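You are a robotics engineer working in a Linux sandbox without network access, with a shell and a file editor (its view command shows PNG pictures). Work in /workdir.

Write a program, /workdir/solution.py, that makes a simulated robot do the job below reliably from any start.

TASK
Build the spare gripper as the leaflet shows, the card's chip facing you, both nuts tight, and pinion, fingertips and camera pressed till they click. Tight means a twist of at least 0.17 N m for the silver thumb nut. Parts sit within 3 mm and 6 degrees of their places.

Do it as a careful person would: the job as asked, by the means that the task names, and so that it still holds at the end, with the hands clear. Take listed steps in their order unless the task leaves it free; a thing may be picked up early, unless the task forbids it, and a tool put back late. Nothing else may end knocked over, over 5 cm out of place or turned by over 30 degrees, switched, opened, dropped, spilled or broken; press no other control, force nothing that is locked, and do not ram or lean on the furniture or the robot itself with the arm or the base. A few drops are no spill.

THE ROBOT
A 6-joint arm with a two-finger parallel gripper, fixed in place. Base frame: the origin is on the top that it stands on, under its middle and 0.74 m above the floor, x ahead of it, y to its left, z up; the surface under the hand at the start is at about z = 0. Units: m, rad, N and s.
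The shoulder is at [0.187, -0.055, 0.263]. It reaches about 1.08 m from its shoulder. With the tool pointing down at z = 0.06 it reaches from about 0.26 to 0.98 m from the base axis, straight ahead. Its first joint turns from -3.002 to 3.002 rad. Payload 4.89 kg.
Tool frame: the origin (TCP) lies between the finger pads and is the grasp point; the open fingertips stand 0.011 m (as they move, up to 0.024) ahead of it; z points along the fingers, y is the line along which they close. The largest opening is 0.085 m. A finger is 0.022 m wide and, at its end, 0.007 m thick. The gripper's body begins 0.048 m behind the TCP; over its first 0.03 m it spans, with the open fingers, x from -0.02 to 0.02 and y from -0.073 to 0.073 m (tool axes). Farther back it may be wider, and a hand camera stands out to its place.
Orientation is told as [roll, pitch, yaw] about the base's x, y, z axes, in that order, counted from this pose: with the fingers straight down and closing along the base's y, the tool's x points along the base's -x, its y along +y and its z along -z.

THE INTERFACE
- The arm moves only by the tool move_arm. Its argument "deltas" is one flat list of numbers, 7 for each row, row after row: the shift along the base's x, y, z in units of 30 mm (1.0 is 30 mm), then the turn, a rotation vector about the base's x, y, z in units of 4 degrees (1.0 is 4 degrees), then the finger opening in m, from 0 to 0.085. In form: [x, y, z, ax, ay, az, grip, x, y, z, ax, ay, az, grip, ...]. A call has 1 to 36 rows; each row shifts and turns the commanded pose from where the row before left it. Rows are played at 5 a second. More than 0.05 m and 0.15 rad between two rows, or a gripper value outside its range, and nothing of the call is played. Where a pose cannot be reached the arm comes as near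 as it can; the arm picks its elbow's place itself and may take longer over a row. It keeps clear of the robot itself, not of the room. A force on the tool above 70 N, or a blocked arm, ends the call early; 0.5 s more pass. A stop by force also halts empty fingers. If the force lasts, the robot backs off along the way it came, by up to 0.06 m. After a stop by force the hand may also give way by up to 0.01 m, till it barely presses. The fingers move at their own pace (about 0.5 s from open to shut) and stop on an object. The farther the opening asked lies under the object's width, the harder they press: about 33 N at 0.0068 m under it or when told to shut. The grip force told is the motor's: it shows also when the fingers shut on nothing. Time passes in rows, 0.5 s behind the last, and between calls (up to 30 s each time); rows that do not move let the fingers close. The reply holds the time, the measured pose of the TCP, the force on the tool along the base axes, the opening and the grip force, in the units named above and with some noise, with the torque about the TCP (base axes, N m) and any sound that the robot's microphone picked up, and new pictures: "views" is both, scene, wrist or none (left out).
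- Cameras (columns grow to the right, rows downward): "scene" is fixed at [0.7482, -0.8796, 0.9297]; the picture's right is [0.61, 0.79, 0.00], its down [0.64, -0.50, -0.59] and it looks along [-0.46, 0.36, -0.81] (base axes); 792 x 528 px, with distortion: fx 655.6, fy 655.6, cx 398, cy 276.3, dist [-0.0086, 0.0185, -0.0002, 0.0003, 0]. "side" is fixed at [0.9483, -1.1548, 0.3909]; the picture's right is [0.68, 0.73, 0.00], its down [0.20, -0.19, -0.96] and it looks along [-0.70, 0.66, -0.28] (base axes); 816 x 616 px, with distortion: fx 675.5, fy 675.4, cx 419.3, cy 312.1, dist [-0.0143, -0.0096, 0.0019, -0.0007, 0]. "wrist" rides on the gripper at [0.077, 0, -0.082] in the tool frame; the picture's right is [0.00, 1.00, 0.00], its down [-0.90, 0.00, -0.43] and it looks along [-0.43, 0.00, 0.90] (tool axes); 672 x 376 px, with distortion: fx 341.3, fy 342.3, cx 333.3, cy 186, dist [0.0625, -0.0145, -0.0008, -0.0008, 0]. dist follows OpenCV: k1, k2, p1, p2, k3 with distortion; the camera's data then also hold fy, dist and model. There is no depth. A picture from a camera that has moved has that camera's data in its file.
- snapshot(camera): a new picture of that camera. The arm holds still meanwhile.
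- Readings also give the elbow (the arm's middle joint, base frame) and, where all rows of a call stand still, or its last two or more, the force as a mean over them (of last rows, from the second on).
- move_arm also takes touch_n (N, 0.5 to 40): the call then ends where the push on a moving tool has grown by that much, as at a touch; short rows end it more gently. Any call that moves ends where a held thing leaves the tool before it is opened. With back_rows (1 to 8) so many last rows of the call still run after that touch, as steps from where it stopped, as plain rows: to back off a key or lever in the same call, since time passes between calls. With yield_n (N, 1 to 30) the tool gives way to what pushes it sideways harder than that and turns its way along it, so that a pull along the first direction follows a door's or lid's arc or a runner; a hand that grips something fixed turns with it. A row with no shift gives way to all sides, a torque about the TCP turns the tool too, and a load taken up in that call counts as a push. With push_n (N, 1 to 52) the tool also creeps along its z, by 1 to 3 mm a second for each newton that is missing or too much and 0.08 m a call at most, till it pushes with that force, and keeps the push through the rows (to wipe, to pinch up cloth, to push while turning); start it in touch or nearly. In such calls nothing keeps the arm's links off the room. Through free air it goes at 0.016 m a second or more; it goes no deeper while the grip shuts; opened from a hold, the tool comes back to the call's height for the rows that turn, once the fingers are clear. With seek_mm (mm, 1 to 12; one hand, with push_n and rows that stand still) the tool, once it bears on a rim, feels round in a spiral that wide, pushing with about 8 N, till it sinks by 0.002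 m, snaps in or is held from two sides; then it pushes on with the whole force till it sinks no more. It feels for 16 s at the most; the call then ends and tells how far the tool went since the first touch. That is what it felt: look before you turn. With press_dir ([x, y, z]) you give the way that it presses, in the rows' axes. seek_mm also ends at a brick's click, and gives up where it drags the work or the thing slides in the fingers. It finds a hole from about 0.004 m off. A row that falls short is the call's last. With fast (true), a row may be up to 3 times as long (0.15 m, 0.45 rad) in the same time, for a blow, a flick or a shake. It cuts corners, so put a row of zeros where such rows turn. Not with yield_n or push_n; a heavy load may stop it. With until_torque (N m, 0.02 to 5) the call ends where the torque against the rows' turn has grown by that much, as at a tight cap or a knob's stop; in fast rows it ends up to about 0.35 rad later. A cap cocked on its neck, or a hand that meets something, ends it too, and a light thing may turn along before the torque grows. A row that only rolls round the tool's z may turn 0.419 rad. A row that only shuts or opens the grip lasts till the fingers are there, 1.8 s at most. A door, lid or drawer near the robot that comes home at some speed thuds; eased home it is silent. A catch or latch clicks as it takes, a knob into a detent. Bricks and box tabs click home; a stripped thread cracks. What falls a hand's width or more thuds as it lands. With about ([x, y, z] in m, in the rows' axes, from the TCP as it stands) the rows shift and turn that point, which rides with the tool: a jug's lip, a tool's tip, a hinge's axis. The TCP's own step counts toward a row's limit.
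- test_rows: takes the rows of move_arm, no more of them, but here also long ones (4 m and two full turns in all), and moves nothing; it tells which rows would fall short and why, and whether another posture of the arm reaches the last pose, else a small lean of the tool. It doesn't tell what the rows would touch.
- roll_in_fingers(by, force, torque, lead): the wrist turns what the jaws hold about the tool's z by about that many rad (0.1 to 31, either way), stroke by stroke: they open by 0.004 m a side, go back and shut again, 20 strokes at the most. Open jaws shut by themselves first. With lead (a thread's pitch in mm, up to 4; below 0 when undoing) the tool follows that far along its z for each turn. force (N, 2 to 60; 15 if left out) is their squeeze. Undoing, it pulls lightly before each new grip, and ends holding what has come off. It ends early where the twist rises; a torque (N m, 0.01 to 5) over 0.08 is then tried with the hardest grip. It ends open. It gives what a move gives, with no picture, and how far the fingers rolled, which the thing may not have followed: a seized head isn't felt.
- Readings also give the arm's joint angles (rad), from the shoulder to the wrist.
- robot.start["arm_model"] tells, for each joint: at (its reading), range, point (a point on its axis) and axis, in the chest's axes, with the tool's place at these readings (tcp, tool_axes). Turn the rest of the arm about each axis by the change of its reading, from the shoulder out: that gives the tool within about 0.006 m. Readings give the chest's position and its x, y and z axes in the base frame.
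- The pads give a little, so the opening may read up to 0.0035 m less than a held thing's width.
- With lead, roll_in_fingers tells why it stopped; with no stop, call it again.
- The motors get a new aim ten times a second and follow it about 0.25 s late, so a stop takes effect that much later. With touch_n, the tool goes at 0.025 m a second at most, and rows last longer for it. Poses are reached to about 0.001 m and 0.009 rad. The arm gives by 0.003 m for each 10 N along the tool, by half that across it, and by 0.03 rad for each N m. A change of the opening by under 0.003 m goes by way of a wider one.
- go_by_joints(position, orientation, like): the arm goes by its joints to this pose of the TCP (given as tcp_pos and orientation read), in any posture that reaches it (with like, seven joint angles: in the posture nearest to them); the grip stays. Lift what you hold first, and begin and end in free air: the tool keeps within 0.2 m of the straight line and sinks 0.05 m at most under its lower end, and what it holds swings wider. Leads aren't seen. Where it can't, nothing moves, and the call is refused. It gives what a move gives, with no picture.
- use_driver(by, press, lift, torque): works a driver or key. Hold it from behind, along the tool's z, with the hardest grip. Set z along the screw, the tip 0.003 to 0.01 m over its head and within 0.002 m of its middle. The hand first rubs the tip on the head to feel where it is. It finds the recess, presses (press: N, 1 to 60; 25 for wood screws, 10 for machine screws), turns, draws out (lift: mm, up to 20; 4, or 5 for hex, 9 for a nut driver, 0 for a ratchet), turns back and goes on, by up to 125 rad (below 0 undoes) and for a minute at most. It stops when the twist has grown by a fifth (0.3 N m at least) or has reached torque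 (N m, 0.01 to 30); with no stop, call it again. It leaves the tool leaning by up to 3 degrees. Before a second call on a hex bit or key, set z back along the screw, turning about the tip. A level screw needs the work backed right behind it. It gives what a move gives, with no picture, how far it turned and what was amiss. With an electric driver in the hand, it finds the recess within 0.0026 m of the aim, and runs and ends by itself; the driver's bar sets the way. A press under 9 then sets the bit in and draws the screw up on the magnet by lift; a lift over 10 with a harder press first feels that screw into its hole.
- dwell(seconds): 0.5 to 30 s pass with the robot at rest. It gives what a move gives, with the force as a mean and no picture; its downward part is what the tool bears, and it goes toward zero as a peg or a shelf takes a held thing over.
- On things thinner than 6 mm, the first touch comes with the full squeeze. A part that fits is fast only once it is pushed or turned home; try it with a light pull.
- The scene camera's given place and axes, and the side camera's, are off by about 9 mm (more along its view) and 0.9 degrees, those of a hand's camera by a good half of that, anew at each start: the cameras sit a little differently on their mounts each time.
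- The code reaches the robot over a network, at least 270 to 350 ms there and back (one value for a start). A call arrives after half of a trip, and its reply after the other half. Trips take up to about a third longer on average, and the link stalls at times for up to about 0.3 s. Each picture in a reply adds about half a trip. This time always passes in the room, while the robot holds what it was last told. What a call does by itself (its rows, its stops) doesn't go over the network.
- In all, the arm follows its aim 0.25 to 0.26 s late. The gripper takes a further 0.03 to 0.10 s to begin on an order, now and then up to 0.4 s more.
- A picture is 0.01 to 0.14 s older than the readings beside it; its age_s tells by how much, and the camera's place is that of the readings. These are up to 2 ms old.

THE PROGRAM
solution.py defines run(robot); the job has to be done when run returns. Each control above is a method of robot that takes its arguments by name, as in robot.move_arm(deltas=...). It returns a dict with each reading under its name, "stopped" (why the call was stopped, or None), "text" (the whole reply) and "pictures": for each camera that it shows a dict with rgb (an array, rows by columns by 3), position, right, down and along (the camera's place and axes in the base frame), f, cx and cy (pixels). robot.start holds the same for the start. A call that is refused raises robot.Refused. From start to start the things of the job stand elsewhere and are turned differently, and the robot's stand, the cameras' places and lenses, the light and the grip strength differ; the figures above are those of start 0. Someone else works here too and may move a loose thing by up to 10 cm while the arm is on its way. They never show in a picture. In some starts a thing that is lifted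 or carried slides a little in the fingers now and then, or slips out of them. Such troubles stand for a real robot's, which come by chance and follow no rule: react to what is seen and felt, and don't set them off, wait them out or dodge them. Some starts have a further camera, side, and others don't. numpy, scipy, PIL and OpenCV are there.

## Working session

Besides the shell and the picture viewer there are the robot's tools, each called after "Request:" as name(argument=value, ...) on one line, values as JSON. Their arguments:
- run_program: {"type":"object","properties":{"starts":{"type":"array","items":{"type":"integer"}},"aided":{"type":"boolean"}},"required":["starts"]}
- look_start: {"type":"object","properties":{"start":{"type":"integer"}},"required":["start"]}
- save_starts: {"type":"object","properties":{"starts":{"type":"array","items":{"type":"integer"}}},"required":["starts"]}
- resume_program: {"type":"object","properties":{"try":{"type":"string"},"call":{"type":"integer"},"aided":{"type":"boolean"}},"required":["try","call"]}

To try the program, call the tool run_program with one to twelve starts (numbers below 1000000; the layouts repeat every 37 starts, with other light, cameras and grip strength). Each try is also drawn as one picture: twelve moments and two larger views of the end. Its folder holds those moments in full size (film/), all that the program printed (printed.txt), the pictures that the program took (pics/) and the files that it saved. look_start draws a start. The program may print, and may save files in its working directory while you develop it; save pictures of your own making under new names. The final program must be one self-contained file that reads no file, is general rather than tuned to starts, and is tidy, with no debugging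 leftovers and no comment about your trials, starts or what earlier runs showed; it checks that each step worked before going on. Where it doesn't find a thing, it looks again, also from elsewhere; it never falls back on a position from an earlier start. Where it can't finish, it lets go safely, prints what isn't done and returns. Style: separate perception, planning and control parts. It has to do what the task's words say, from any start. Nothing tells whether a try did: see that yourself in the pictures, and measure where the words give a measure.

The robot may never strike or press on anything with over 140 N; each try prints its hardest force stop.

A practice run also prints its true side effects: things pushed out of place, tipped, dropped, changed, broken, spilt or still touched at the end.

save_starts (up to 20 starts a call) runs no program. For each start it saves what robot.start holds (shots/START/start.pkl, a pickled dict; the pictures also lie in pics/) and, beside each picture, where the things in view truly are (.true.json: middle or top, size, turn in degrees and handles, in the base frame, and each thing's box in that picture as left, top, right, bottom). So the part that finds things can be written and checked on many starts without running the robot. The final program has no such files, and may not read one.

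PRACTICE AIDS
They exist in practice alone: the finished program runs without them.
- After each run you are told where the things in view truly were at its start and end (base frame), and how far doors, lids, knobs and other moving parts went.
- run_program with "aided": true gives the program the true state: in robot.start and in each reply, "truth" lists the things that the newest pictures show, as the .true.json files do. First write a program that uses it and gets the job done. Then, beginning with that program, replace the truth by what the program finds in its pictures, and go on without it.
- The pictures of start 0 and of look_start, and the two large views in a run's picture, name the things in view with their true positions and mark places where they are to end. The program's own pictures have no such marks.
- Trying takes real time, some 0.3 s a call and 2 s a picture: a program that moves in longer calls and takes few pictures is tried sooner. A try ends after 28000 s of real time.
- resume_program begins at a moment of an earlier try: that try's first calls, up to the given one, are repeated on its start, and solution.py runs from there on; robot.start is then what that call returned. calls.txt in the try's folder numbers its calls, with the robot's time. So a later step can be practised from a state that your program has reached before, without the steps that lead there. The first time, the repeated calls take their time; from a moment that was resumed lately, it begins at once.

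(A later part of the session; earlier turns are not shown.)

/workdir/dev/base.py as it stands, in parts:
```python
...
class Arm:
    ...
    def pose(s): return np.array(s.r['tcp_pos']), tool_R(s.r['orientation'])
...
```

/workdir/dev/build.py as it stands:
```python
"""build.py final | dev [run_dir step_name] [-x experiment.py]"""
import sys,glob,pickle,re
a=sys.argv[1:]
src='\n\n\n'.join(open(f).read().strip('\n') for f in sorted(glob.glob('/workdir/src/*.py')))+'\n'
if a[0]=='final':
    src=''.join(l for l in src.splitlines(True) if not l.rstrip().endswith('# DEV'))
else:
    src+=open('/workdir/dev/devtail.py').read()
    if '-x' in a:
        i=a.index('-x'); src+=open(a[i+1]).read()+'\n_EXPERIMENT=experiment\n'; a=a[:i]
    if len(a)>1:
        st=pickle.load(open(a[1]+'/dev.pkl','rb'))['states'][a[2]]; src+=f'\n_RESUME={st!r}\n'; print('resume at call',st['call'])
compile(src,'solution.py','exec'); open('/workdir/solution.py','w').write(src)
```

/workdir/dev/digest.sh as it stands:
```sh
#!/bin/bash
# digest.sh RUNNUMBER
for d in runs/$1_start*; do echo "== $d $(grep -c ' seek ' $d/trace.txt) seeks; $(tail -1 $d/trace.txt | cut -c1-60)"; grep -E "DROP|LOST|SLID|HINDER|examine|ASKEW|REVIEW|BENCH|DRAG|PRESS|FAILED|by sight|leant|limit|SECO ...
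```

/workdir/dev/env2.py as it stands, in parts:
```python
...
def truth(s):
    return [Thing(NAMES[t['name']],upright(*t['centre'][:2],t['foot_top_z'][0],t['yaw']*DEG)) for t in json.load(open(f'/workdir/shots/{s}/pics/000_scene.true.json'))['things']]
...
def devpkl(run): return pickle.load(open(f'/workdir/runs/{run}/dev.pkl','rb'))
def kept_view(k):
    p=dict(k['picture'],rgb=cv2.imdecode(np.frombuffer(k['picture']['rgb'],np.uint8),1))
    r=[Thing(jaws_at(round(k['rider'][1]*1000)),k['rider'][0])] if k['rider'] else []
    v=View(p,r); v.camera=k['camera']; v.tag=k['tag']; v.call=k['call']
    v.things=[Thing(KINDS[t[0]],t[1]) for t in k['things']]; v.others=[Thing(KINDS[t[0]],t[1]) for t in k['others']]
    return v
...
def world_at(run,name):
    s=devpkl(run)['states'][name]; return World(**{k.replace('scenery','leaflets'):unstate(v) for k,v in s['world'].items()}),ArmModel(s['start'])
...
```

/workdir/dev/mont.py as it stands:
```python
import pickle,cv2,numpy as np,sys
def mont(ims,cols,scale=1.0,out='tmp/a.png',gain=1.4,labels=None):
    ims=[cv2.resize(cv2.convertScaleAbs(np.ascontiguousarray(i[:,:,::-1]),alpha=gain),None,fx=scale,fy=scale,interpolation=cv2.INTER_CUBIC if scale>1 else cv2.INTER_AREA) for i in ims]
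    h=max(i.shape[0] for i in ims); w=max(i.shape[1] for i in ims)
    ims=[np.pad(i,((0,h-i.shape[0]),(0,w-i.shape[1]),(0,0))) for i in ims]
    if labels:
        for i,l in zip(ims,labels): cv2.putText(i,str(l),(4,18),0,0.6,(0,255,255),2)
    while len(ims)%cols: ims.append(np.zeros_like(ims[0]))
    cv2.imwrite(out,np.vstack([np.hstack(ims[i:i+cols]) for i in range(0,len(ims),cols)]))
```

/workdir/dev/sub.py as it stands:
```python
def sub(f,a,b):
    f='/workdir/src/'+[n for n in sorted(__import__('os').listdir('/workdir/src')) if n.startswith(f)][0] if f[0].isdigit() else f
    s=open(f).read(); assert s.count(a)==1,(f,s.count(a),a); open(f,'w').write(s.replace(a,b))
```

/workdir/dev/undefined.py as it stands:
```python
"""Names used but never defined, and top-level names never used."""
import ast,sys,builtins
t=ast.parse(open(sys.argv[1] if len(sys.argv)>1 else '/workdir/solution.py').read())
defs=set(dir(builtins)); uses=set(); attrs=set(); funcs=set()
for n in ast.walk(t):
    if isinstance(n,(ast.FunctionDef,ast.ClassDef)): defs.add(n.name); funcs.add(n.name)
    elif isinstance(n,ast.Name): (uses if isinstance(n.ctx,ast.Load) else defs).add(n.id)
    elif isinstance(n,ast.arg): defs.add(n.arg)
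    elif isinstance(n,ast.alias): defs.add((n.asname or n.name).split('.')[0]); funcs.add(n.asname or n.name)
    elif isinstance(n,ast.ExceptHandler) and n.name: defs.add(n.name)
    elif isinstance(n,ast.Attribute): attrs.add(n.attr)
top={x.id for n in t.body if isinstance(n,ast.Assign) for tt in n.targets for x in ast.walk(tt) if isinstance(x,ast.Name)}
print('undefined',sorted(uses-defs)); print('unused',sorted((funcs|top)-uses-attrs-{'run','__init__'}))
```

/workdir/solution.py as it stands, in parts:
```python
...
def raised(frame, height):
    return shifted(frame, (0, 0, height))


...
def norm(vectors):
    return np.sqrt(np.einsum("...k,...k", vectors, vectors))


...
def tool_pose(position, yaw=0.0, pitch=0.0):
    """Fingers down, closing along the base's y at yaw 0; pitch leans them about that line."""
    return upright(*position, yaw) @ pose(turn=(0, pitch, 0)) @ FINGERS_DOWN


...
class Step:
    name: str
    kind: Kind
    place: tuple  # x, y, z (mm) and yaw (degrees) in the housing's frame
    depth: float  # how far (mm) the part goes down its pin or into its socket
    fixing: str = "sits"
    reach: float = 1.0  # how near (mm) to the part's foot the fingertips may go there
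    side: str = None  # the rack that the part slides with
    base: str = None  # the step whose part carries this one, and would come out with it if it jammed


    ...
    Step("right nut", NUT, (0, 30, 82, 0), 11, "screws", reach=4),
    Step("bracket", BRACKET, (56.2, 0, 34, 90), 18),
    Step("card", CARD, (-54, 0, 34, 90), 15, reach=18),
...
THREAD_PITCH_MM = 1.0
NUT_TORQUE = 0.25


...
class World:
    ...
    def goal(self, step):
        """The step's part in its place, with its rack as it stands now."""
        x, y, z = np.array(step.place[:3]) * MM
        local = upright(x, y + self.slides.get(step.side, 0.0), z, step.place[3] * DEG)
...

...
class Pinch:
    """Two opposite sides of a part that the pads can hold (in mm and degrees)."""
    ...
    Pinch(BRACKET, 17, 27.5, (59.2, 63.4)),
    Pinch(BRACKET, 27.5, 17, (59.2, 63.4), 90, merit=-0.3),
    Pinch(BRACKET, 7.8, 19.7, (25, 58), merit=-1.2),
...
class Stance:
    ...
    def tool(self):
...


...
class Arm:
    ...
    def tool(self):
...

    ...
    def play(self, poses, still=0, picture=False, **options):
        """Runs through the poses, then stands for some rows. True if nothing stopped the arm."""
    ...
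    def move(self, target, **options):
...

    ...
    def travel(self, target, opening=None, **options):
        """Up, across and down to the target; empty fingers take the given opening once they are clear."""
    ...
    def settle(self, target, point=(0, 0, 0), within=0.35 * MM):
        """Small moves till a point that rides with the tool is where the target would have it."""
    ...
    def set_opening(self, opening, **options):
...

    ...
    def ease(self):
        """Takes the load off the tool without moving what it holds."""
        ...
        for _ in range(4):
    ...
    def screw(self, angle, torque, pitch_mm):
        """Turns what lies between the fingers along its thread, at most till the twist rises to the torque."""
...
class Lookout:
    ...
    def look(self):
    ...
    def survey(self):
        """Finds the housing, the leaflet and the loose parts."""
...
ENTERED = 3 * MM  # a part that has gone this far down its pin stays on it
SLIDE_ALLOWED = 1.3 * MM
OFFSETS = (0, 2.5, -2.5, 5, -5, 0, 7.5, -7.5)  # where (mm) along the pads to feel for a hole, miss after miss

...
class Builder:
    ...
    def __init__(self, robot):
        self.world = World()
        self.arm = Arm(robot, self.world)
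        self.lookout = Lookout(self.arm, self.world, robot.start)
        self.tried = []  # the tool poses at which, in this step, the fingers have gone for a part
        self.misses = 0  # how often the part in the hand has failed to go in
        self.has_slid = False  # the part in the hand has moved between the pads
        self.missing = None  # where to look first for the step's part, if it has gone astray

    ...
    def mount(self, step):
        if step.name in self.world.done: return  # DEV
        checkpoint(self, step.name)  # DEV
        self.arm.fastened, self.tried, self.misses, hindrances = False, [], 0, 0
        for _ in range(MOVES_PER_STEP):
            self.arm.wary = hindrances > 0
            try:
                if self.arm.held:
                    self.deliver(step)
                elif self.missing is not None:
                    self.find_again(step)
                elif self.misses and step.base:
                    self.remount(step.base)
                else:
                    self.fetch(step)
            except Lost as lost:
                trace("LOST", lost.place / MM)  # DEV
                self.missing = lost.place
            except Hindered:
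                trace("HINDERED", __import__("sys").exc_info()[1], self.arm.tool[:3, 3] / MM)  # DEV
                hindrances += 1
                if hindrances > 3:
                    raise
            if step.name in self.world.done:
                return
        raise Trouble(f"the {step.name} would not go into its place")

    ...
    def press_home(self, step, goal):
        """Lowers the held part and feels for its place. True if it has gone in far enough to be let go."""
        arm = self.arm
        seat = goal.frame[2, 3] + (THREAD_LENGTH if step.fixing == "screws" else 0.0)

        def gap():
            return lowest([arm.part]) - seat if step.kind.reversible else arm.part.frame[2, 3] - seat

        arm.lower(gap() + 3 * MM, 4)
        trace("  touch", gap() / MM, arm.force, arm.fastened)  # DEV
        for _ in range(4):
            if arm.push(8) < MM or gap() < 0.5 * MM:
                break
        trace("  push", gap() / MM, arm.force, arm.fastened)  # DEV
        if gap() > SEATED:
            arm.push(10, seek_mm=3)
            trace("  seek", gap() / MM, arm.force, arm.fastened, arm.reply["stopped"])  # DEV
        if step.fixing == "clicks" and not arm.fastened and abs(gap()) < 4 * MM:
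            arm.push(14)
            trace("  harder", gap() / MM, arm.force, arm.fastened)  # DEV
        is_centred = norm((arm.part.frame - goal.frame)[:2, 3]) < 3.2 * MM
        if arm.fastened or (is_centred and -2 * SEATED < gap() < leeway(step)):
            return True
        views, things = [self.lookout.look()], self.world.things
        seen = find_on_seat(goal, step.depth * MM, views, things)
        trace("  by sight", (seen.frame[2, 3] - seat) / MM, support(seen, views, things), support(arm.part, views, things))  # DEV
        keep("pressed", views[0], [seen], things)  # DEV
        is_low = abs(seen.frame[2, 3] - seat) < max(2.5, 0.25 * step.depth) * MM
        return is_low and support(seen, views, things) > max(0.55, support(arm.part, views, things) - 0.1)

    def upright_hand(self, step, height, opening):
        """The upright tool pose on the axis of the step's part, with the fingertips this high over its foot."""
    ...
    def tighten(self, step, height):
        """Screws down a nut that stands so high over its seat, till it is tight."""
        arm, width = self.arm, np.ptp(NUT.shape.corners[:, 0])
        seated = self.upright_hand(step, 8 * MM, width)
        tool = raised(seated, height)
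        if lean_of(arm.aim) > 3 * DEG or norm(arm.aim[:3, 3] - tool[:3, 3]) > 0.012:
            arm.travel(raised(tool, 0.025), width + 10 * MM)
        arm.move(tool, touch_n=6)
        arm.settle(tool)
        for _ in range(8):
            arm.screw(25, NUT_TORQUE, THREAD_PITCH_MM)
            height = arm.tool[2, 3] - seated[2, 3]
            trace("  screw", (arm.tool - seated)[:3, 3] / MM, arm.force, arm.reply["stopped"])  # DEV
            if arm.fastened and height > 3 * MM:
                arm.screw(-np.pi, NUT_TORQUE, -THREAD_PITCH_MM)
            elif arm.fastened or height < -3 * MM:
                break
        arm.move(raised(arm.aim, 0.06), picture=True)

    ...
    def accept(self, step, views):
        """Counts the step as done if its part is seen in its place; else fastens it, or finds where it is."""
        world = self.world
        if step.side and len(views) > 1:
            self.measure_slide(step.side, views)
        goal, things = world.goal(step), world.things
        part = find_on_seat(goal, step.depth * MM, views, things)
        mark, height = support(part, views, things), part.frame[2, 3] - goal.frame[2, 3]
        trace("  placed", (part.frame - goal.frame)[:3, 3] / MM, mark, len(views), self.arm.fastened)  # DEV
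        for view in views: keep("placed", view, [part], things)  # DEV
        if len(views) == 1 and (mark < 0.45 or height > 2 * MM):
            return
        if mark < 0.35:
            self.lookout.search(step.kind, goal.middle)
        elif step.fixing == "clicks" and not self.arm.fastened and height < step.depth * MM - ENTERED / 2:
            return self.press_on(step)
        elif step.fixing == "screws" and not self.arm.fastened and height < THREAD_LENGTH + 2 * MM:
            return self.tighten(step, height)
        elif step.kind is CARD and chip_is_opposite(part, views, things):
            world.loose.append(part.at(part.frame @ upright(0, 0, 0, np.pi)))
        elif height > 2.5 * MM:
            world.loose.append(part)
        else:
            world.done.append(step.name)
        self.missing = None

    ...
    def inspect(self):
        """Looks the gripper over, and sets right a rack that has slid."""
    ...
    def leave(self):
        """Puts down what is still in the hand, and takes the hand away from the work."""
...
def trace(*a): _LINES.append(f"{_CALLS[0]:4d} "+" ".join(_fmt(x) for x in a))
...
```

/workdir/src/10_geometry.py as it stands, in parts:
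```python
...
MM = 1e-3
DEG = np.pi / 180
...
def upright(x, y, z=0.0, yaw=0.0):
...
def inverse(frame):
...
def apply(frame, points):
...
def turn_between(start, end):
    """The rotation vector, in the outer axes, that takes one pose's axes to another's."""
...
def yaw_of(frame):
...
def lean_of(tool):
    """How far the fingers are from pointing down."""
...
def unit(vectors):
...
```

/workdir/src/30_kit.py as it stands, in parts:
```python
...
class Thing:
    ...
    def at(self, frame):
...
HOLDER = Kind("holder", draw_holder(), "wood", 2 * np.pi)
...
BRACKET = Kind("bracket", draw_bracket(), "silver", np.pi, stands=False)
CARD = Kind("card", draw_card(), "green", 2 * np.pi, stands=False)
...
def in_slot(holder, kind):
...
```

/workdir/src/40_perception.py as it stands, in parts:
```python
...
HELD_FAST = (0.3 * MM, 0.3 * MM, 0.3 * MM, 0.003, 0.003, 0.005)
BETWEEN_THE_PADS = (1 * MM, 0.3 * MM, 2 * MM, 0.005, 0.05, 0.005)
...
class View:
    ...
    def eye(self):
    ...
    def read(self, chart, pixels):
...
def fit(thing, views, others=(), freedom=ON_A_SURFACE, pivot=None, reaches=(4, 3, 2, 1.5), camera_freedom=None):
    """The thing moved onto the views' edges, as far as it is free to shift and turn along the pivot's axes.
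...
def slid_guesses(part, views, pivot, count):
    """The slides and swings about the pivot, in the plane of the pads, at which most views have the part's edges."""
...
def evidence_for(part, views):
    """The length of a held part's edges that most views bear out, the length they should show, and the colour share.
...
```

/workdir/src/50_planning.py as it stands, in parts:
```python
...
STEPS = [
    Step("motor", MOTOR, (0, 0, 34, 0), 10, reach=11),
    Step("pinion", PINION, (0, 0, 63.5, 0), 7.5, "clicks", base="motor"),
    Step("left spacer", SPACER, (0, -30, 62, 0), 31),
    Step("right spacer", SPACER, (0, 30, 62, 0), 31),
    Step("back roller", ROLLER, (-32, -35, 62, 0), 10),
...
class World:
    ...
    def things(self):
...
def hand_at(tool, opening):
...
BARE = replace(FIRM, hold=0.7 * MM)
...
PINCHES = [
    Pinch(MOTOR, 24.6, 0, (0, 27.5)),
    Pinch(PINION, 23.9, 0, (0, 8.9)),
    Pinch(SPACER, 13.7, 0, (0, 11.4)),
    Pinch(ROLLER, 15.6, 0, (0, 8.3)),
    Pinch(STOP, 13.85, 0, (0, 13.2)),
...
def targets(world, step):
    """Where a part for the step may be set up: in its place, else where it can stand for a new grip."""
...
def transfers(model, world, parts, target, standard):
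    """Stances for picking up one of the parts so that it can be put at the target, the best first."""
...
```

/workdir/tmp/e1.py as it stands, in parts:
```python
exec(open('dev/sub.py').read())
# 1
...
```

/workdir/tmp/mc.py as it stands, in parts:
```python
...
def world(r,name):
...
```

```bash
cd /workdir && export OMP_NUM_THREADS=1 OPENBLAS_NUM_THREADS=1 && cat > tmp/b3.py <<'E'
exec(open('/workdir/dev/env2.py').read())
def inhand(k):
    v=kept_view(k); v.riders=hand_at(np.eye(4),k['rider'][1])[:1]; return v
def table(part,views,pivot):
    guesses = [fit(part, views, (), HELD_FAST, pivot, (2, 1.5))]
    guesses += [fit(part.at(moved @ inverse(pivot) @ part.frame), views, (), BETWEEN_THE_PADS, moved, (3, 2, 1.5))
                for moved in [pivot] + slid_guesses(part, views, pivot, 6)]
    for g in guesses:
        b,s,c=evidence_for(g,views)
        print('     foot',(g.frame-part.frame)[:3,3]/MM,'swing %.1f'%(turn_between(part.frame,g.frame)[1]/DEG),'borne %.1f shown %.1f net %.1f col %.2f'%(b,s,b-0.4*s,c))
if __name__=='__main__':
    ks=devpkl('035_start81')['kept']
    for calls in ([334],[337],[348],[361],[365,366,367],[381,382,383],[386],[397]):
        vs=[inhand(k) for k in ks if k['call'] in calls and k['tag'] in('hold','load')]
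        part=[inhand(k) for k in ks if k['call']<=calls[0] and k['tag']=='hold'][-1].things[0]
        pivot=pose(apply(part.frame,(0,0,0.0613)))
        print(calls); table(part,vs,pivot)
E
timeout 500 python3 tmp/b3.py
```

```text
[334]
     foot [ 0.   0.2 -0.1] swing 0.0 borne 61.6 shown 96.5 net 23.0 col 0.86
     foot [-1.1 -0.  -0.2] swing -0.8 borne 64.2 shown 95.0 net 26.2 col 0.92
     foot [-2.7  0.5 -0.2] swing -2.0 borne 67.0 shown 95.5 net 28.8 col 0.99
     foot [-1.6  0.4 -2. ] swing -2.2 borne 66.0 shown 93.7 net 28.5 col 0.99
     foot [3.  0.1 4.3] swing 4.5 borne 74.5 shown 102.5 net 33.5 col 0.75
     foot [-6.7  0.   6. ] swing -1.7 borne 52.0 shown 95.7 net 13.7 col 0.99
     foot [-0.8  0.2 -3.1] swing -2.2 borne 64.3 shown 93.7 net 26.8 col 0.99
     foot [2.6 0.3 5. ] swing 4.6 borne 67.0 shown 102.2 net 26.1 col 0.75
[337]
     foot [-0.1  0.4 -0.1] swing -0.0 borne 68.5 shown 95.5 net 30.3 col 0.89
     foot [1.3 0.4 0.2] swing 1.1 borne 77.2 shown 98.0 net 38.0 col 0.93
     foot [-2.   0.3 -1.3] swing -2.1 borne 76.2 shown 95.5 net 38.0 col 0.88
     foot [-2.3  0.3 -0.9] swing -2.0 borne 75.4 shown 94.5 net 37.6 col 0.88
     foot [-17.2   0.3  -8.5] swing -17.0 borne 48.0 shown 63.1 net 22.8 col 1.00
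     foot [-8.7  0.2 -4.8] swing -8.8 borne 55.2 shown 84.1 net 21.5 col 1.00
     foot [4.2 0.2 3.2] swing 4.9 borne 67.5 shown 102.6 net 26.4 col 0.92
     foot [0.2 0.3 2.1] swing 1.4 borne 71.2 shown 97.5 net 32.2 col 0.93
[348]
     foot [-0.2  0.1  0.2] swing -0.1 borne 57.5 shown 95.2 net 19.4 col 0.91
     foot [-2.7  0.2 -2. ] swing -3.0 borne 61.6 shown 93.3 net 24.3 col 0.90
     foot [-7.9  0.2 -0. ] swing -5.7 borne 60.0 shown 89.1 net 24.4 col 1.00
     foot [-6.   0.2 -2.8] swing -5.7 borne 60.5 shown 89.2 net 24.8 col 1.00
     foot [-11.4   0.1  -7. ] swing -11.7 borne 54.6 shown 71.7 net 25.9 col 1.00
     foot [-11.1   0.   -7.3] swing -11.7 borne 54.9 shown 70.7 net 26.6 col 1.00
     foot [-17.5   0.1 -11. ] swing -18.5 borne 47.5 shown 60.0 net 23.5 col 1.00
     foot [-17.2   0.1 -11.1] swing -18.3 borne 47.4 shown 60.0 net 23.4 col 1.00
[361]
     foot [-0.   0.3  0.1] swing 0.0 borne 59.9 shown 95.2 net 21.9 col 1.00
     foot [-2.1  0.4  0.6] swing -1.2 borne 62.0 shown 95.5 net 23.8 col 1.00
     foot [-5.7  0.2 -4. ] swing -5.9 borne 61.9 shown 88.3 net 26.5 col 1.00
     foot [-11.4   0.5  -5.2] swing -10.7 borne 50.4 shown 73.4 net 21.0 col 1.00
     foot [-22.8   0.3  -4.1] swing -18.7 borne 45.8 shown 60.8 net 21.5 col 1.00
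     foot [-9.3  0.3  1.4] swing -5.8 borne 60.5 shown 89.4 net 24.7 col 1.00
     foot [-4.8  0.3 -5.3] swing -6.0 borne 62.8 shown 89.2 net 27.1 col 1.00
     foot [-1.5  0.2  9.8] swing 4.2 borne 63.7 shown 102.7 net 22.6 col 1.00
[365, 366, 367]
     foot [-0.8  0.4  0.2] swing -0.5 borne 54.2 shown 94.8 net 16.3 col 0.94
     foot [-1.2  0.5  0.5] swing -0.6 borne 51.2 shown 94.5 net 13.4 col 0.94
     foot [-6.6  0.3 -2.5] swing -6.0 borne 58.5 shown 88.9 net 23.0 col 1.00
     foot [-11.4   0.1  -7.3] swing -12.0 borne 53.9 shown 70.2 net 25.8 col 1.00
     foot [-11.5   0.1  -7.2] swing -11.9 borne 53.8 shown 70.3 net 25.7 col 1.00
     foot [-17.9   0.2 -11.5] swing -19.1 borne 48.4 shown 60.0 net 24.4 col 1.00
     foot [-7.   0.3 -2. ] swing -6.1 borne 58.8 shown 88.7 net 23.3 col 1.00
     foot [-2.5  0.4 -2.2] swing -2.9 borne 60.9 shown 93.1 net 23.7 col 0.97
[381, 382, 383]
     foot [-1.6  0.3  0.4] swing -0.9 borne 51.9 shown 94.7 net 14.0 col 0.97
     foot [-0.9  0.5 -2.8] swing -2.0 borne 62.4 shown 94.2 net 24.7 col 0.97
     foot [-5.7  0.5 -3.7] swing -5.9 borne 71.0 shown 88.1 net 35.7 col 1.00
     foot [-10.7  -0.1  -5.4] swing -10.4 borne 55.4 shown 74.8 net 25.5 col 1.00
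     foot [-6.3  0.3 -2.9] swing -5.8 borne 73.9 shown 89.2 net 38.2 col 1.00
     foot [-4.3  0.5 -3.3] swing -4.7 borne 64.9 shown 89.6 net 29.1 col 0.94
     foot [-10.6   0.1  -3.7] swing -9.4 borne 56.6 shown 81.4 net 24.1 col 1.00
     foot [-5.6  0.5 -3.8] swing -5.9 borne 70.7 shown 88.0 net 35.5 col 1.00
[386]
     foot [ 0.1  0.2 -0.2] swing -0.1 borne 74.5 shown 89.2 net 38.8 col 0.89
     foot [ 0.5  0.3 -0.9] swing -0.2 borne 71.9 shown 88.0 net 36.7 col 0.89
     foot [ 0.5  0.3 -0.9] swing -0.2 borne 71.9 shown 88.0 net 36.7 col 0.89
     foot [-3.6  0.1 -4.4] swing -4.8 borne 47.7 shown 73.3 net 18.4 col 1.00
     foot [-11.    0.3  -5.2] swing -11.0 borne 49.5 shown 63.1 net 24.2 col 1.00
     foot [-0.4  0.2  0.4] swing -0.0 borne 74.3 shown 89.2 net 38.6 col 0.89
     foot [ 0.8  0.3 -1.3] swing -0.3 borne 70.9 shown 87.9 net 35.8 col 0.89
     foot [ 7.3  0.3 -0.4] swing 5.0 borne 58.8 shown 93.6 net 21.4 col 0.99
[397]
     foot [-0.1  0.2 -0.4] swing -0.3 borne 76.4 shown 89.0 net 40.8 col 0.90
     foot [ 0.3  0.3 -1.3] swing -0.5 borne 72.3 shown 87.6 net 37.3 col 0.90
     foot [ 0.3  0.3 -1.3] swing -0.5 borne 72.3 shown 87.6 net 37.3 col 0.90
     foot [-3.4  0.1 -4.7] swing -4.8 borne 50.1 shown 74.4 net 20.3 col 1.00
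     foot [-11.    0.3  -5.5] swing -11.0 borne 50.2 shown 63.1 net 24.9 col 1.00
     foot [ 0.5  0.3 -1.6] swing -0.6 borne 76.0 shown 88.6 net 40.6 col 0.91
     foot [ 9.8  0.3 -0.8] swing 6.7 borne 60.1 shown 95.6 net 21.8 col 1.00
     foot [-10.8   0.4  -5.6] swing -11.0 borne 50.2 shown 63.1 net 24.9 col 1.00
```

```bash
cd /workdir && export OMP_NUM_THREADS=1 OPENBLAS_NUM_THREADS=1 && cat > tmp/b4.py <<'E'
exec(open('/workdir/dev/env2.py').read())
w,model=world_at('035_start81','bracket')
step=next(s for s in STEPS if s.kind is BRACKET)
ALL=list(PINCHES)
w.loose=[t for t in w.loose if t.kind in (HOLDER,CARD,BRACKET)]
for s in (7,12,15,16,18,19,22,28,30,33,35,17,29,11):
    tr={t.kind:t for t in truth(s)}
    c,b=tr[CARD].frame[:3,3],tr[BRACKET].frame[:3,3]; d=unit((b-c)*(1,1,0))
    H=Thing(HOLDER,upright(*(c+0.035*d)[:2],0,np.arctan2(d[1],d[0])))
    w.loose=[H,in_slot(H,CARD),in_slot(H,BRACKET)]
    out=[]
    for p in [p for p in ALL if p.kind is BRACKET and not p.roll]:
        PINCHES[:]=[p]
        k=next(iter(transfers(model,w,[w.loose[2]],targets(w,step)[0],BARE)),None)
        out.append(f'w{p.width:.0f}:'+('-' if k is None else f'y{yaw_of(k.tool)/DEG:.0f} l{lean_of(k.tool)/DEG:.0f} m{k.grip.merit:.2f}/{k.merit:.2f}'))
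    print(s,b[:2]/MM,'%.0f'%(yaw_of(H.frame)/DEG),out,flush=True)
E
timeout 550 python3 tmp/b4.py
```

```text
7 [ 181. -198.] 85 ['w17:-', 'w28:y-5 l20 m0.80/0.47', 'w8:-', 'w20:-']
12 [ 210. -292.] 65 ['w17:y-115 l0 m1.10/0.50', 'w28:y-25 l0 m0.80/0.48', 'w8:-', 'w20:-']
15 [ 171. -197.] 109 ['w17:-', 'w28:y19 l40 m0.29/0.28', 'w8:-', 'w20:-']
16 [ 183. -178.] 88 ['w17:-', 'w28:y-2 l30 m0.80/0.48', 'w8:-', 'w20:-']
18 [ 165. -205.] 92 ['w17:-', 'w28:y2 l30 m0.48/0.15', 'w8:-', 'w20:-']
19 [ 205. -180.] 85 ['w17:y-95 l20 m0.94/0.21', 'w28:y-5 l20 m0.80/0.48', 'w8:-', 'w20:-']
22 [ 170. -209.] 104 ['w17:-', 'w28:y14 l30 m0.48/0.18', 'w8:-', 'w20:-']
28 [ 188. -226.] 73 ['w17:y-107 l30 m0.78/0.16', 'w28:y-17 l10 m0.80/0.47', 'w8:-', 'w20:-']
30 [ 195. -224.] 88 ['w17:y-92 l10 m0.80/0.36', 'w28:y-2 l10 m0.80/0.46', 'w8:-', 'w20:-']
33 [ 178. -227.] 79 ['w17:y-101 l20 m0.80/0.29', 'w28:y-11 l10 m0.80/0.47', 'w8:-', 'w20:-']
35 [ 202. -205.] 81 ['w17:y-99 l40 m0.81/0.14', 'w28:y-9 l10 m0.80/0.47', 'w8:-', 'w20:-']
17 [ 166. -191.] 92 ['w17:-', 'w28:y2 l30 m0.48/0.22', 'w8:-', 'w20:-']
29 [ 181. -240.] 101 ['w17:y-79 l10 m1.10/0.50', 'w28:y-169 l10 m0.80/0.36', 'w8:-', 'w20:-']
11 [ 156. -237.] 82 ['w17:y-98 l10 m0.80/0.50', 'w28:-', 'w8:-', 'w20:-']
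```

```bash
cd /workdir && python3 - <<'E'
exec(open('dev/sub.py').read())
sub('50', """    side: str = None  # the rack that the part slides with
""", """    aside: float = 3.2  # how far (mm) aside the part may seem to be, and yet not have gone down beside its place
    side: str = None  # the rack that the part slides with
""")
sub('50', """(56.2, 0, 34, 90), 18),""", """(56.2, 0, 34, 90), 18, aside=6),""")
sub('50', """Pinch(BRACKET, 27.5, 17, (59.2, 63.4), 90, merit=-0.3),""", """Pinch(BRACKET, 27.5, 17, (59.2, 63.4), 90, merit=-0.6),""")
sub('50', """NUT_TORQUE = 0.25
""", """NUT_TORQUES = (0.25, 0.22, 0.19)  # the next is asked for when the fingers have slipped round a seated nut
""")
sub('70', """        is_centred = norm((arm.part.frame - goal.frame)[:2, 3]) < 3.2 * MM
""", """        is_centred = norm((arm.part.frame - goal.frame)[:2, 3]) < step.aside * MM
""")
sub('70', """        views, things = [self.lookout.look()], self.world.things
        seen = find_on_seat""", """        if abs(gap()) > UNSEEN_SLIDE:
            return False
        views, things = [self.lookout.look()], self.world.things
        seen = find_on_seat""")
sub('70', """SLIDE_ALLOWED = 1.3 * MM
""", """UNSEEN_SLIDE = 12 * MM  # a part doesn't slide further than this between the pads without being seen to
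SLIDE_ALLOWED = 1.3 * MM  # how far a rack may end from its place
""")
sub('70', """        self.has_slid = False  # the part in the hand has moved between the pads
""", """        self.slips = 0  # how often the fingers have slipped round the step's nut
        self.has_slid = False  # the part in the hand has moved between the pads
""")
sub('70', """        self.arm.fastened, self.tried, self.misses, hindrances = False, [], 0, 0
""", """        self.arm.fastened, self.tried = False, []
        self.misses = self.slips = hindrances = 0
""")
sub('70', """        tool = raised(seated, height)
        if lean_of""", """        tool, torque = raised(seated, height), NUT_TORQUES[min(self.slips, len(NUT_TORQUES) - 1)]
        if lean_of""")
sub('70', """arm.screw(25, NUT_TORQUE, THREAD_PITCH_MM)""", """arm.screw(25, torque, THREAD_PITCH_MM)""")
sub('70', """            if arm.fastened and height > 3 * MM:
                arm.screw(-np.pi, NUT_TORQUE, -THREAD_PITCH_MM)
""", """            if arm.fastened and height > 4 * MM:  # it has jammed at the top of the thread
                arm.screw(-np.pi, torque, -THREAD_PITCH_MM)
""")
sub('70', """            return self.tighten(step, height)
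""", """            self.slips += int(height < 2.5 * MM)
            return self.tighten(step, height)
""")
sub('70', """trace("  screw", (arm.tool - seated)[:3, 3] / MM, arm.force, arm.reply["stopped"])""", """trace("  screw", (arm.tool - seated)[:3, 3] / MM, torque, arm.reply["stopped"])""")
E
cat > dev/ex_nut.py <<'E'
def experiment(b):
    """whole job; after each nut, the twist at which the hardest grip slips is measured (weak grips only)"""
    arm=b.arm; b.lookout.survey()
    for step in STEPS:
        b.mount(step)
        if step.name=='right nut':
            F=max(r.get('finger_force',0) for c,r in _REPLIES); trace('GRIPFORCE',F)
            width=0.0239; tool=b.upright_hand(step,8*MM,width); tool=tool_pose(tool[:3,3],-30*DEG)
            arm.travel(raised(tool,0.025),width+10*MM); arm.move(tool,touch_n=6); arm.settle(tool); arm.set_opening(0.0); arm.ease()
            ms=[]
            for i in range(14):
                arm.play([arm.aim@pose(turn=(0,0,1.5*DEG))],still=2); ms.append(arm.reply['moment'][2])
                if abs(ms[-1])>0.36: break
            trace('SLIPTORQUE',ms,arm.reply['finger_force'])
            arm.set_opening(width+10*MM); arm.move(raised(arm.aim,0.06))
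    b.inspect(); b.leave(); print('done',len(b.world.done))
E
python3 dev/build.py final && python3 dev/undefined.py && awk 'length>120' solution.py | head; python3 dev/build.py dev -x dev/ex_nut.py
```

```text
undefined []
unused []
```

Request:
run_program(starts=[55,57,74,81])

```text
start 55: the program ran to its end; ended at 1941 s after 545 calls; force stops 0; side effects: none; picture: runs/036_start55/film.png
truly, at the start (base frame, m): gear motor middle [0.459, -0.674, 0.019], turned 67.0 degrees; teal cover plate middle [0.337, -0.736, 0.004], turned 111.0 degrees; blue spacer middle [0.407, -0.686, 0.006], turned 116.0 degrees; steel roller middle [0.351, -0.848, 0.005], turned 85.0 degrees; red end stop middle [0.476, -0.286, 0.007], turned 122.0 degrees; toothed rack middle [0.244, -0.758, 0.016], turned 95.0 degrees; orange finger middle [0.275, -0.319, 0.037], turned 51.0 degrees; blue spacer middle [0.407, -0.817, 0.006], turned 54.0 degrees; steel roller middle [0.46, -0.887, 0.005], turned 122.0 degrees; red end stop middle [0.351, -0.161, 0.007], turned 119.0 degrees; toothed rack middle [0.158, -0.724, 0.016], turned 73.0 degrees; orange finger middle [0.274, -0.252, 0.037], turned 68.0 degrees; green circuit card middle [0.168, -0.279, 0.031], turned 94.0 degrees; camera bracket middle [0.165, -0.205, 0.045], turned 94.0 degrees; brass pinion middle [0.28, -0.614, 0.005], turned 63.0 degrees; rubber fingertip middle [0.414, -0.328, 0.012], turned 99.0 degrees
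truly, at the end (base frame, m): gear motor middle [0.269, -0.49, 0.053], turned 52.0 degrees; teal cover plate middle [0.27, -0.489, 0.078], turned 90.0 degrees; blue spacer middle [0.27, -0.459, 0.068], turned 102.0 degrees; steel roller middle [0.238, -0.525, 0.067], turned 117.0 degrees; red end stop middle [0.27, -0.577, 0.069], turned 76.0 degrees; toothed rack middle [0.275, -0.499, 0.078], turned 90.0 degrees; orange finger middle [0.27, -0.428, 0.114], turned -90.0 degrees; blue spacer middle [0.27, -0.52, 0.068], turned 40.0 degrees; steel roller middle [0.301, -0.455, 0.067], turned 166.0 degrees; red end stop middle [0.269, -0.402, 0.069], turned 59.0 degrees; toothed rack middle [0.264, -0.48, 0.078], turned -90.0 degrees; orange finger middle [0.269, -0.551, 0.114], turned 90.0 degrees; green circuit card middle [0.217, -0.49, 0.057], turned 90.0 degrees; camera bracket middle [0.326, -0.49, 0.07], turned 90.0 degrees; brass pinion middle [0.269, -0.49, 0.068], turned 75.0 degrees; rubber fingertip middle [0.27, -0.435, 0.149], turned 90.0 degrees
done 20

start 57: the program ran to its end; ended at 1854 s after 541 calls; force stops 0; side effects: none; picture: runs/036_start57/film.png
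truly, at the start (base frame, m): gear motor middle [0.374, -0.6, 0.019], turned 54.0 degrees; teal cover plate middle [0.331, -0.685, 0.004], turned 94.0 degrees; blue spacer middle [0.356, -0.758, 0.006], turned 54.0 degrees; steel roller middle [0.246, -0.811, 0.005], turned 85.0 degrees; red end stop middle [0.423, -0.161, 0.007], turned 84.0 degrees; toothed rack middle [0.237, -0.732, 0.016], turned 111.0 degrees; orange finger middle [0.302, -0.362, 0.037], turned 106.0 degrees; blue spacer middle [0.426, -0.778, 0.006], turned 107.0 degrees; steel roller middle [0.476, -0.797, 0.005], turned 77.0 degrees; red end stop middle [0.387, -0.233, 0.007], turned 72.0 degrees; toothed rack middle [0.208, -0.721, 0.016], turned 113.0 degrees; orange finger middle [0.306, -0.197, 0.037], turned 110.0 degrees; green circuit card middle [0.196, -0.336, 0.031], turned 83.0 degrees; camera bracket middle [0.204, -0.261, 0.045], turned 83.0 degrees; brass pinion middle [0.472, -0.613, 0.005], turned 82.0 degrees; rubber fingertip middle [0.4, -0.379, 0.012], turned 53.0 degrees
truly, at the end (base frame, m): gear motor middle [0.27, -0.49, 0.053], turned 54.0 degrees; teal cover plate middle [0.27, -0.49, 0.078], turned 89.0 degrees; blue spacer middle [0.27, -0.46, 0.068], turned 39.0 degrees; steel roller middle [0.302, -0.455, 0.067], turned 70.0 degrees; red end stop middle [0.27, -0.577, 0.069], turned 39.0 degrees; toothed rack middle [0.276, -0.499, 0.078], turned 90.0 degrees; orange finger middle [0.271, -0.551, 0.114], turned 90.0 degrees; blue spacer middle [0.27, -0.52, 0.068], turned 92.0 degrees; steel roller middle [0.238, -0.525, 0.067], turned 106.0 degrees; red end stop middle [0.27, -0.403, 0.069], turned 58.0 degrees; toothed rack middle [0.264, -0.479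, 0.078], turned -90.0 degrees; orange finger middle [0.27, -0.427, 0.114], turned -90.0 degrees; green circuit card middle [0.217, -0.489, 0.057], turned 90.0 degrees; camera bracket middle [0.326, -0.49, 0.07], turned 90.0 degrees; brass pinion middle [0.27, -0.49, 0.068], turned 70.0 degrees; rubber fingertip middle [0.271, -0.544, 0.149], turned 90.0 degrees
done 20

start 74: the program ran to its end; ended at 2047 s after 594 calls; force stops 0; side effects: none; picture: runs/036_start74/film.png
truly, at the start (base frame, m): gear motor middle [0.4, -0.624, 0.019], turned 101.0 degrees; teal cover plate middle [0.326, -0.708, 0.004], turned 76.0 degrees; blue spacer middle [0.398, -0.806, 0.006], turned 69.0 degrees; steel roller middle [0.398, -0.729, 0.005], turned 72.0 degrees; red end stop middle [0.342, -0.256, 0.007], turned 122.0 degrees; toothed rack middle [0.244, -0.773, 0.016], turned 92.0 degrees; orange finger middle [0.234, -0.367, 0.037], turned 110.0 degrees; blue spacer middle [0.327, -0.914, 0.006], turned 125.0 degrees; steel roller middle [0.213, -0.923, 0.005], turned 83.0 degrees; red end stop middle [0.468, -0.097, 0.007], turned 65.0 degrees; toothed rack middle [0.184, -0.716, 0.016], turned 92.0 degrees; orange finger middle [0.221, -0.27, 0.037], turned 55.0 degrees; green circuit card middle [0.162, -0.387, 0.031], turned 94.0 degrees; camera bracket middle [0.156, -0.312, 0.045], turned 94.0 degrees; brass pinion middle [0.457, -0.709, 0.005], turned 104.0 degrees; rubber fingertip middle [0.405, -0.306, 0.012], turned 91.0 degrees
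truly, at the end (base frame, m): gear motor middle [0.27, -0.49, 0.053], turned 100.0 degrees; teal cover plate middle [0.27, -0.49, 0.078], turned 89.0 degrees; blue spacer middle [0.27, -0.521, 0.068], turned 53.0 degrees; steel roller middle [0.238, -0.525, 0.067], turned 102.0 degrees; red end stop middle [0.27, -0.403, 0.069], turned 77.0 degrees; toothed rack middle [0.276, -0.499, 0.078], turned 90.0 degrees; orange finger middle [0.27, -0.551, 0.114], turned 90.0 degrees; blue spacer middle [0.27, -0.46, 0.068], turned 106.0 degrees; steel roller middle [0.302, -0.455, 0.067], turned 126.0 degrees; red end stop middle [0.27, -0.577, 0.069], turned 6.0 degrees; toothed rack middle [0.264, -0.48, 0.078], turned -90.0 degrees; orange finger middle [0.27, -0.428, 0.114], turned -90.0 degrees; green circuit card middle [0.217, -0.49, 0.057], turned 90.0 degrees; camera bracket middle [0.326, -0.49, 0.07], turned 90.0 degrees; brass pinion middle [0.27, -0.49, 0.068], turned 87.0 degrees; rubber fingertip middle [0.27, -0.435, 0.149], turned 90.0 degrees
done 20

start 81: the program ran to its end; ended at 1788 s after 574 calls; force stops 0; side effects: none; picture: runs/036_start81/film.png
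truly, at the start (base frame, m): gear motor middle [0.448, -0.579, 0.019], turned 72.0 degrees; teal cover plate middle [0.315, -0.661, 0.004], turned 83.0 degrees; blue spacer middle [0.464, -0.809, 0.006], turned 90.0 degrees; steel roller middle [0.286, -0.743, 0.005], turned 54.0 degrees; red end stop middle [0.352, -0.269, 0.007], turned 85.0 degrees; toothed rack middle [0.232, -0.753, 0.016], turned 87.0 degrees; orange finger middle [0.354, -0.362, 0.037], turned 90.0 degrees; blue spacer middle [0.325, -0.896, 0.006], turned 60.0 degrees; steel roller middle [0.258, -0.924, 0.005], turned 112.0 degrees; red end stop middle [0.423, -0.104, 0.007], turned 57.0 degrees; toothed rack middle [0.187, -0.782, 0.016], turned 94.0 degrees; orange finger middle [0.278, -0.221, 0.037], turned 118.0 degrees; green circuit card middle [0.174, -0.273, 0.031], turned 83.0 degrees; camera bracket middle [0.181, -0.198, 0.045], turned 83.0 degrees; brass pinion middle [0.417, -0.695, 0.005], turned 102.0 degrees; rubber fingertip middle [0.313, -0.307, 0.012], turned 127.0 degrees
truly, at the end (base frame, m): gear motor middle [0.269, -0.49, 0.053], turned 41.0 degrees; teal cover plate middle [0.268, -0.489, 0.078], turned 90.0 degrees; blue spacer middle [0.268, -0.52, 0.068], turned 75.0 degrees; steel roller middle [0.236, -0.525, 0.067], turned 55.0 degrees; red end stop middle [0.269, -0.402, 0.069], turned 116.0 degrees; toothed rack middle [0.274, -0.499, 0.078], turned 90.0 degrees; orange finger middle [0.268, -0.427, 0.114], turned -90.0 degrees; blue spacer middle [0.268, -0.46, 0.068], turned 45.0 degrees; steel roller middle [0.301, -0.455, 0.067], turned -175.0 degrees; red end stop middle [0.268, -0.577, 0.069], turned -4.0 degrees; toothed rack middle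 [0.262, -0.479, 0.078], turned -90.0 degrees; orange finger middle [0.268, -0.551, 0.114], turned 90.0 degrees; green circuit card middle [0.216, -0.489, 0.057], turned 90.0 degrees; camera bracket middle [0.325, -0.49, 0.07], turned 90.0 degrees; brass pinion middle [0.269, -0.49, 0.068], turned 105.0 degrees; rubber fingertip middle [0.268, -0.544, 0.149], turned -90.0 degrees
done 20
```

```bash
cd /workdir; cp -r src tmp/src_v10; for d in runs/036*; do echo "== $d"; grep -E "GRIPFORCE|SLIPTORQUE|screw|rolled|crack" $d/trace.txt | cut -c1-140; python3 dev/steps.py $(basename $d) | grep -A8 -E '^[0-9]+ bracket' | sed '/ card /,$d' | cut -c1-130; done; dev/digest.sh 036 130
```

```text
== runs/036_start55
 309      > fingers rolled: 18.5 strokes: 7
 309   screw [-0.43 -0.34 3.5] 0.25 None
 310      > fingers rolled: 18.85 strokes: 7
 310   screw [-1.4 0.56 1.5] 0.25 None
 311      > fingers rolled: 8.727 strokes: 7 stopped: the twist at the wrist rose to the torque asked for
 311   screw [0.57 -0.84 0.62] 0.25 the twist at the wrist rose to the torque asked for
 336      > fingers rolled: 18.5 strokes: 7
 336   screw [-0.38 0.16 1.9] 0.25 None
 337      > fingers rolled: 18.85 strokes: 7
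 337   screw [-0.48 -0.24 -0.78] 0.25 None
 338      > fingers rolled: 12.636 strokes: 8
 338   screw [0.22 -0.24 -2.5] 0.25 None
 339      > fingers rolled: 5.76 strokes: 9
 339   screw [0.22 -0.94 -5.1] 0.25 None
 343      > fingers rolled: 8.36 strokes: 9
 343   screw [-0.18 0.06 -0.38] 0.22 None
 344      > fingers rolled: 0.506 strokes: 2 stopped: the twist at the wrist rose to the torque asked for
 344   screw [0.22 -0.24 -0.58] 0.22 the twist at the wrist rose to the torque asked for
 351 GRIPFORCE 22.80
 374 SLIPTORQUE [0.15 0.16 0.17 0.14 0.12 0.10 0.16 0.10 0.11 0.04 0.02 0.04 0.01 0.03] 22.20
377 bracket w28 y4 l28 s.80.77.77 >y0 t16.6 p16.3
   391 > the tool went since the first touch: [0.0002, 0.0002, -0.0166] stopped in row 5: it sank and bears again, or is held from
 S-0.6 P0.1/.76
== runs/036_start57
 284      > fingers rolled: 18.5 strokes: 7
 284   screw [0.43 -0.89 3.8] 0.25 None
 285      > fingers rolled: 15.708 strokes: 6
 285   screw [0.93 -1.4 1.2] 0.25 None
 286      > fingers rolled: 10.472 strokes: 7
 286   screw [0.93 -1.8 -1.3] 0.25 None
 287      > fingers rolled: 7.156 strokes: 8
 287   screw [0.33 -1.1 -2.7] 0.25 None
 288      > fingers rolled: 7.278 strokes: 8 stopped: the twist at the wrist rose to the torque asked for
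 288   screw [0.43 -0.79 -5.1] 0.25 the twist at the wrist rose to the torque asked for
 317      > fingers rolled: 18.5 strokes: 7
 317   screw [0.73 -1.1 4.0] 0.25 None
 318      > fingers rolled: 15.708 strokes: 6
 318   screw [0.73 -0.29 1.3] 0.25 None
 319      > fingers rolled: 3.787 strokes: 4 stopped: the twist at the wrist rose to the torque asked for
 319   screw [0.53 -0.39 0.02] 0.25 the twist at the wrist rose to the torque asked for
 320 GRIPFORCE 22.50
 339 SLIPTORQUE [0.00 -0.01 0.08 0.12 0.11 0.13 0.11 0.15 0.15 0.08 0.12 0.12 0.06 0.08] 21.60
342 bracket w17 y-97 l1 s.84.90.88 >y-90 t-0.0 p-0.1 P-0.7/.84
== runs/036_start74
 365      > fingers rolled: 18.5 strokes: 7
 365   screw [-0.12 -0.68 4.2] 0.25 None
 366      > fingers rolled: 18.85 strokes: 7
 366   screw [0.18 -0.78 2.2] 0.25 None
 367      > fingers rolled: 8.29 strokes: 7
 367   screw [-0.62 -0.68 -0.58] 0.25 None
 368      > fingers rolled: 2.566 strokes: 4 stopped: the twist at the wrist rose to the torque asked for
 368   screw [-0.12 0.02 -0.68] 0.25 the twist at the wrist rose to the torque asked for
 391      > fingers rolled: 18.5 strokes: 7
 391   screw [-0.20 -0.48 2.4] 0.25 None
 392      > fingers rolled: 18.85 strokes: 7
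 392   screw [-0.20 -0.28 -0.58] 0.25 None
 393      > fingers rolled: 4.869 strokes: 8
 393   screw [-0.40 -0.58 -2.8] 0.25 None
 394      > fingers rolled: 6.964 strokes: 10
 394   screw [0.00 -0.28 -6.2] 0.25 None
 402      > fingers rolled: 0.035 strokes: 2 stopped: the twist at the wrist rose to the torque asked for
 402   screw [1.0 0.02 2.0] 0.22 the twist at the wrist rose to the torque asked for
 409 GRIPFORCE 23.50
 431 SLIPTORQUE [0.12 0.08 0.10 0.02 0.06 0.06 0.01 -0.01 0.02 -0.05 -0.05 -0.03 0.05 0.08] 22.50
434 bracket w17 y-86 l2 s.82.82.85 >y-90 t-0.0 p-0.1 P0.9/.77
== runs/036_start81
 290      > fingers rolled: 21.642 strokes: 8
 290   screw [-0.16 -0.19 2.9] 0.25 None
 291      > fingers rolled: 16.65 strokes: 8 stopped: the twist at the wrist rose to the torque asked for
 291   screw [0.64 -0.89 0.62] 0.25 the twist at the wrist rose to the torque asked for
 318      > fingers rolled: 18.5 strokes: 7
 318   screw [0.14 0.21 2.4] 0.25 None
 319      > fingers rolled: 18.85 strokes: 7
 319   screw [0.04 0.01 2.3] 0.25 None
 320      > fingers rolled: 0.716 strokes: 2 stopped: the twist at the wrist rose to the torque asked for
 320   screw [0.74 -1.3 2.0] 0.25 the twist at the wrist rose to the torque asked for
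 321 GRIPFORCE 30.80
 340 SLIPTORQUE [0.15 0.09 0.14 0.12 0.13 0.03 0.00 0.03 0.05 0.03 0.00 0.00 0.01 0.08] 29.80
343 bracket w28 y-6 l21 s.76.71.68 >y0
   356 SUSPECT bracket False
 t17.7 p17.6
   365 > the tool went since the first touch: [0.0015, -0.0021, -0.001]
 S16.8 >y0 t16.7 p16.6
   378 > the tool went since the first touch: [-0.0005, -0.0024, -0.0006]
 S16.0
   385 SUSPECT bracket False
 >y0
== runs/036_start55 1 seeks;  545 real time 2185.75 cpu 100.10 rss 457
 249 LOST [338.1 -735.5 3.8]
 262   examine cover [263.2 -736.2 3.9] [0.00 -0.00 1.00] 0.89 [[[263.1 -736.3 3.9] [0.00 0.00 1.0] 0.89]]
== runs/036_start57 0 seeks;  541 real time 2004.49 cpu 106.30 rss 457
 450   SLID [5.9 -0.00 -9.9] [-1.5 0.00 0.00] 0.75
 451   put BENCH [0.00 0.00 1.0] yaw -60.00 lean 1.76 0.50
 456 LOST [429.5 -449.1 17.6]
 469   examine fingertip [431.6 -453.4 11.6] [0.00 0.00 1.0] 0.77 [[[431.5 -453.7 11.6] [-0.00 0.00 1.0] 0.77]]
== runs/036_start74 0 seeks;  594 real time 2164.32 cpu 109.92 rss 465
  34 LOST [400.9 -623.5 18.2]
  45   examine motor [478.6 -659.2 18.2] [-0.00 -0.00 1.0] 0.81 [[[478.2 -659.2 18.2] [-0.00 -0.00 1.0] 0.81]]
  74 LOST [361.0 -596.8 64.7]
  87   examine pinion [397.2 -639.6 4.4] [0.00 0.00 1.0] 0.65 [[[396.3 -639.7 4.4] [0.00 0.00 1.0] 0.65]]
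 147   SLID [-3.3 0.00 0.24] [0.00 -2.6 0.00] 0.72
 148   put BENCH [0.00 0.00 1.0] yaw -60.00 lean 12.65 0.50
 154 LOST [430.1 -529.6 11.7]
 167   examine spacer [429.7 -528.5 5.7] [0.00 -0.00 1.0] 0.87 [[[429.5 -528.5 5.7] [-0.00 -0.00 1.0] 0.87]]
== runs/036_start81 3 seeks;  574 real time 1932.74 cpu 107.94 rss 457
 393   SLID [2.5 0.00 -3.8] [-4.1 0.00 0.00] 0.79
 418 LOST [173.2 -272.3 30.9]
 427   in holder card 0.65
```

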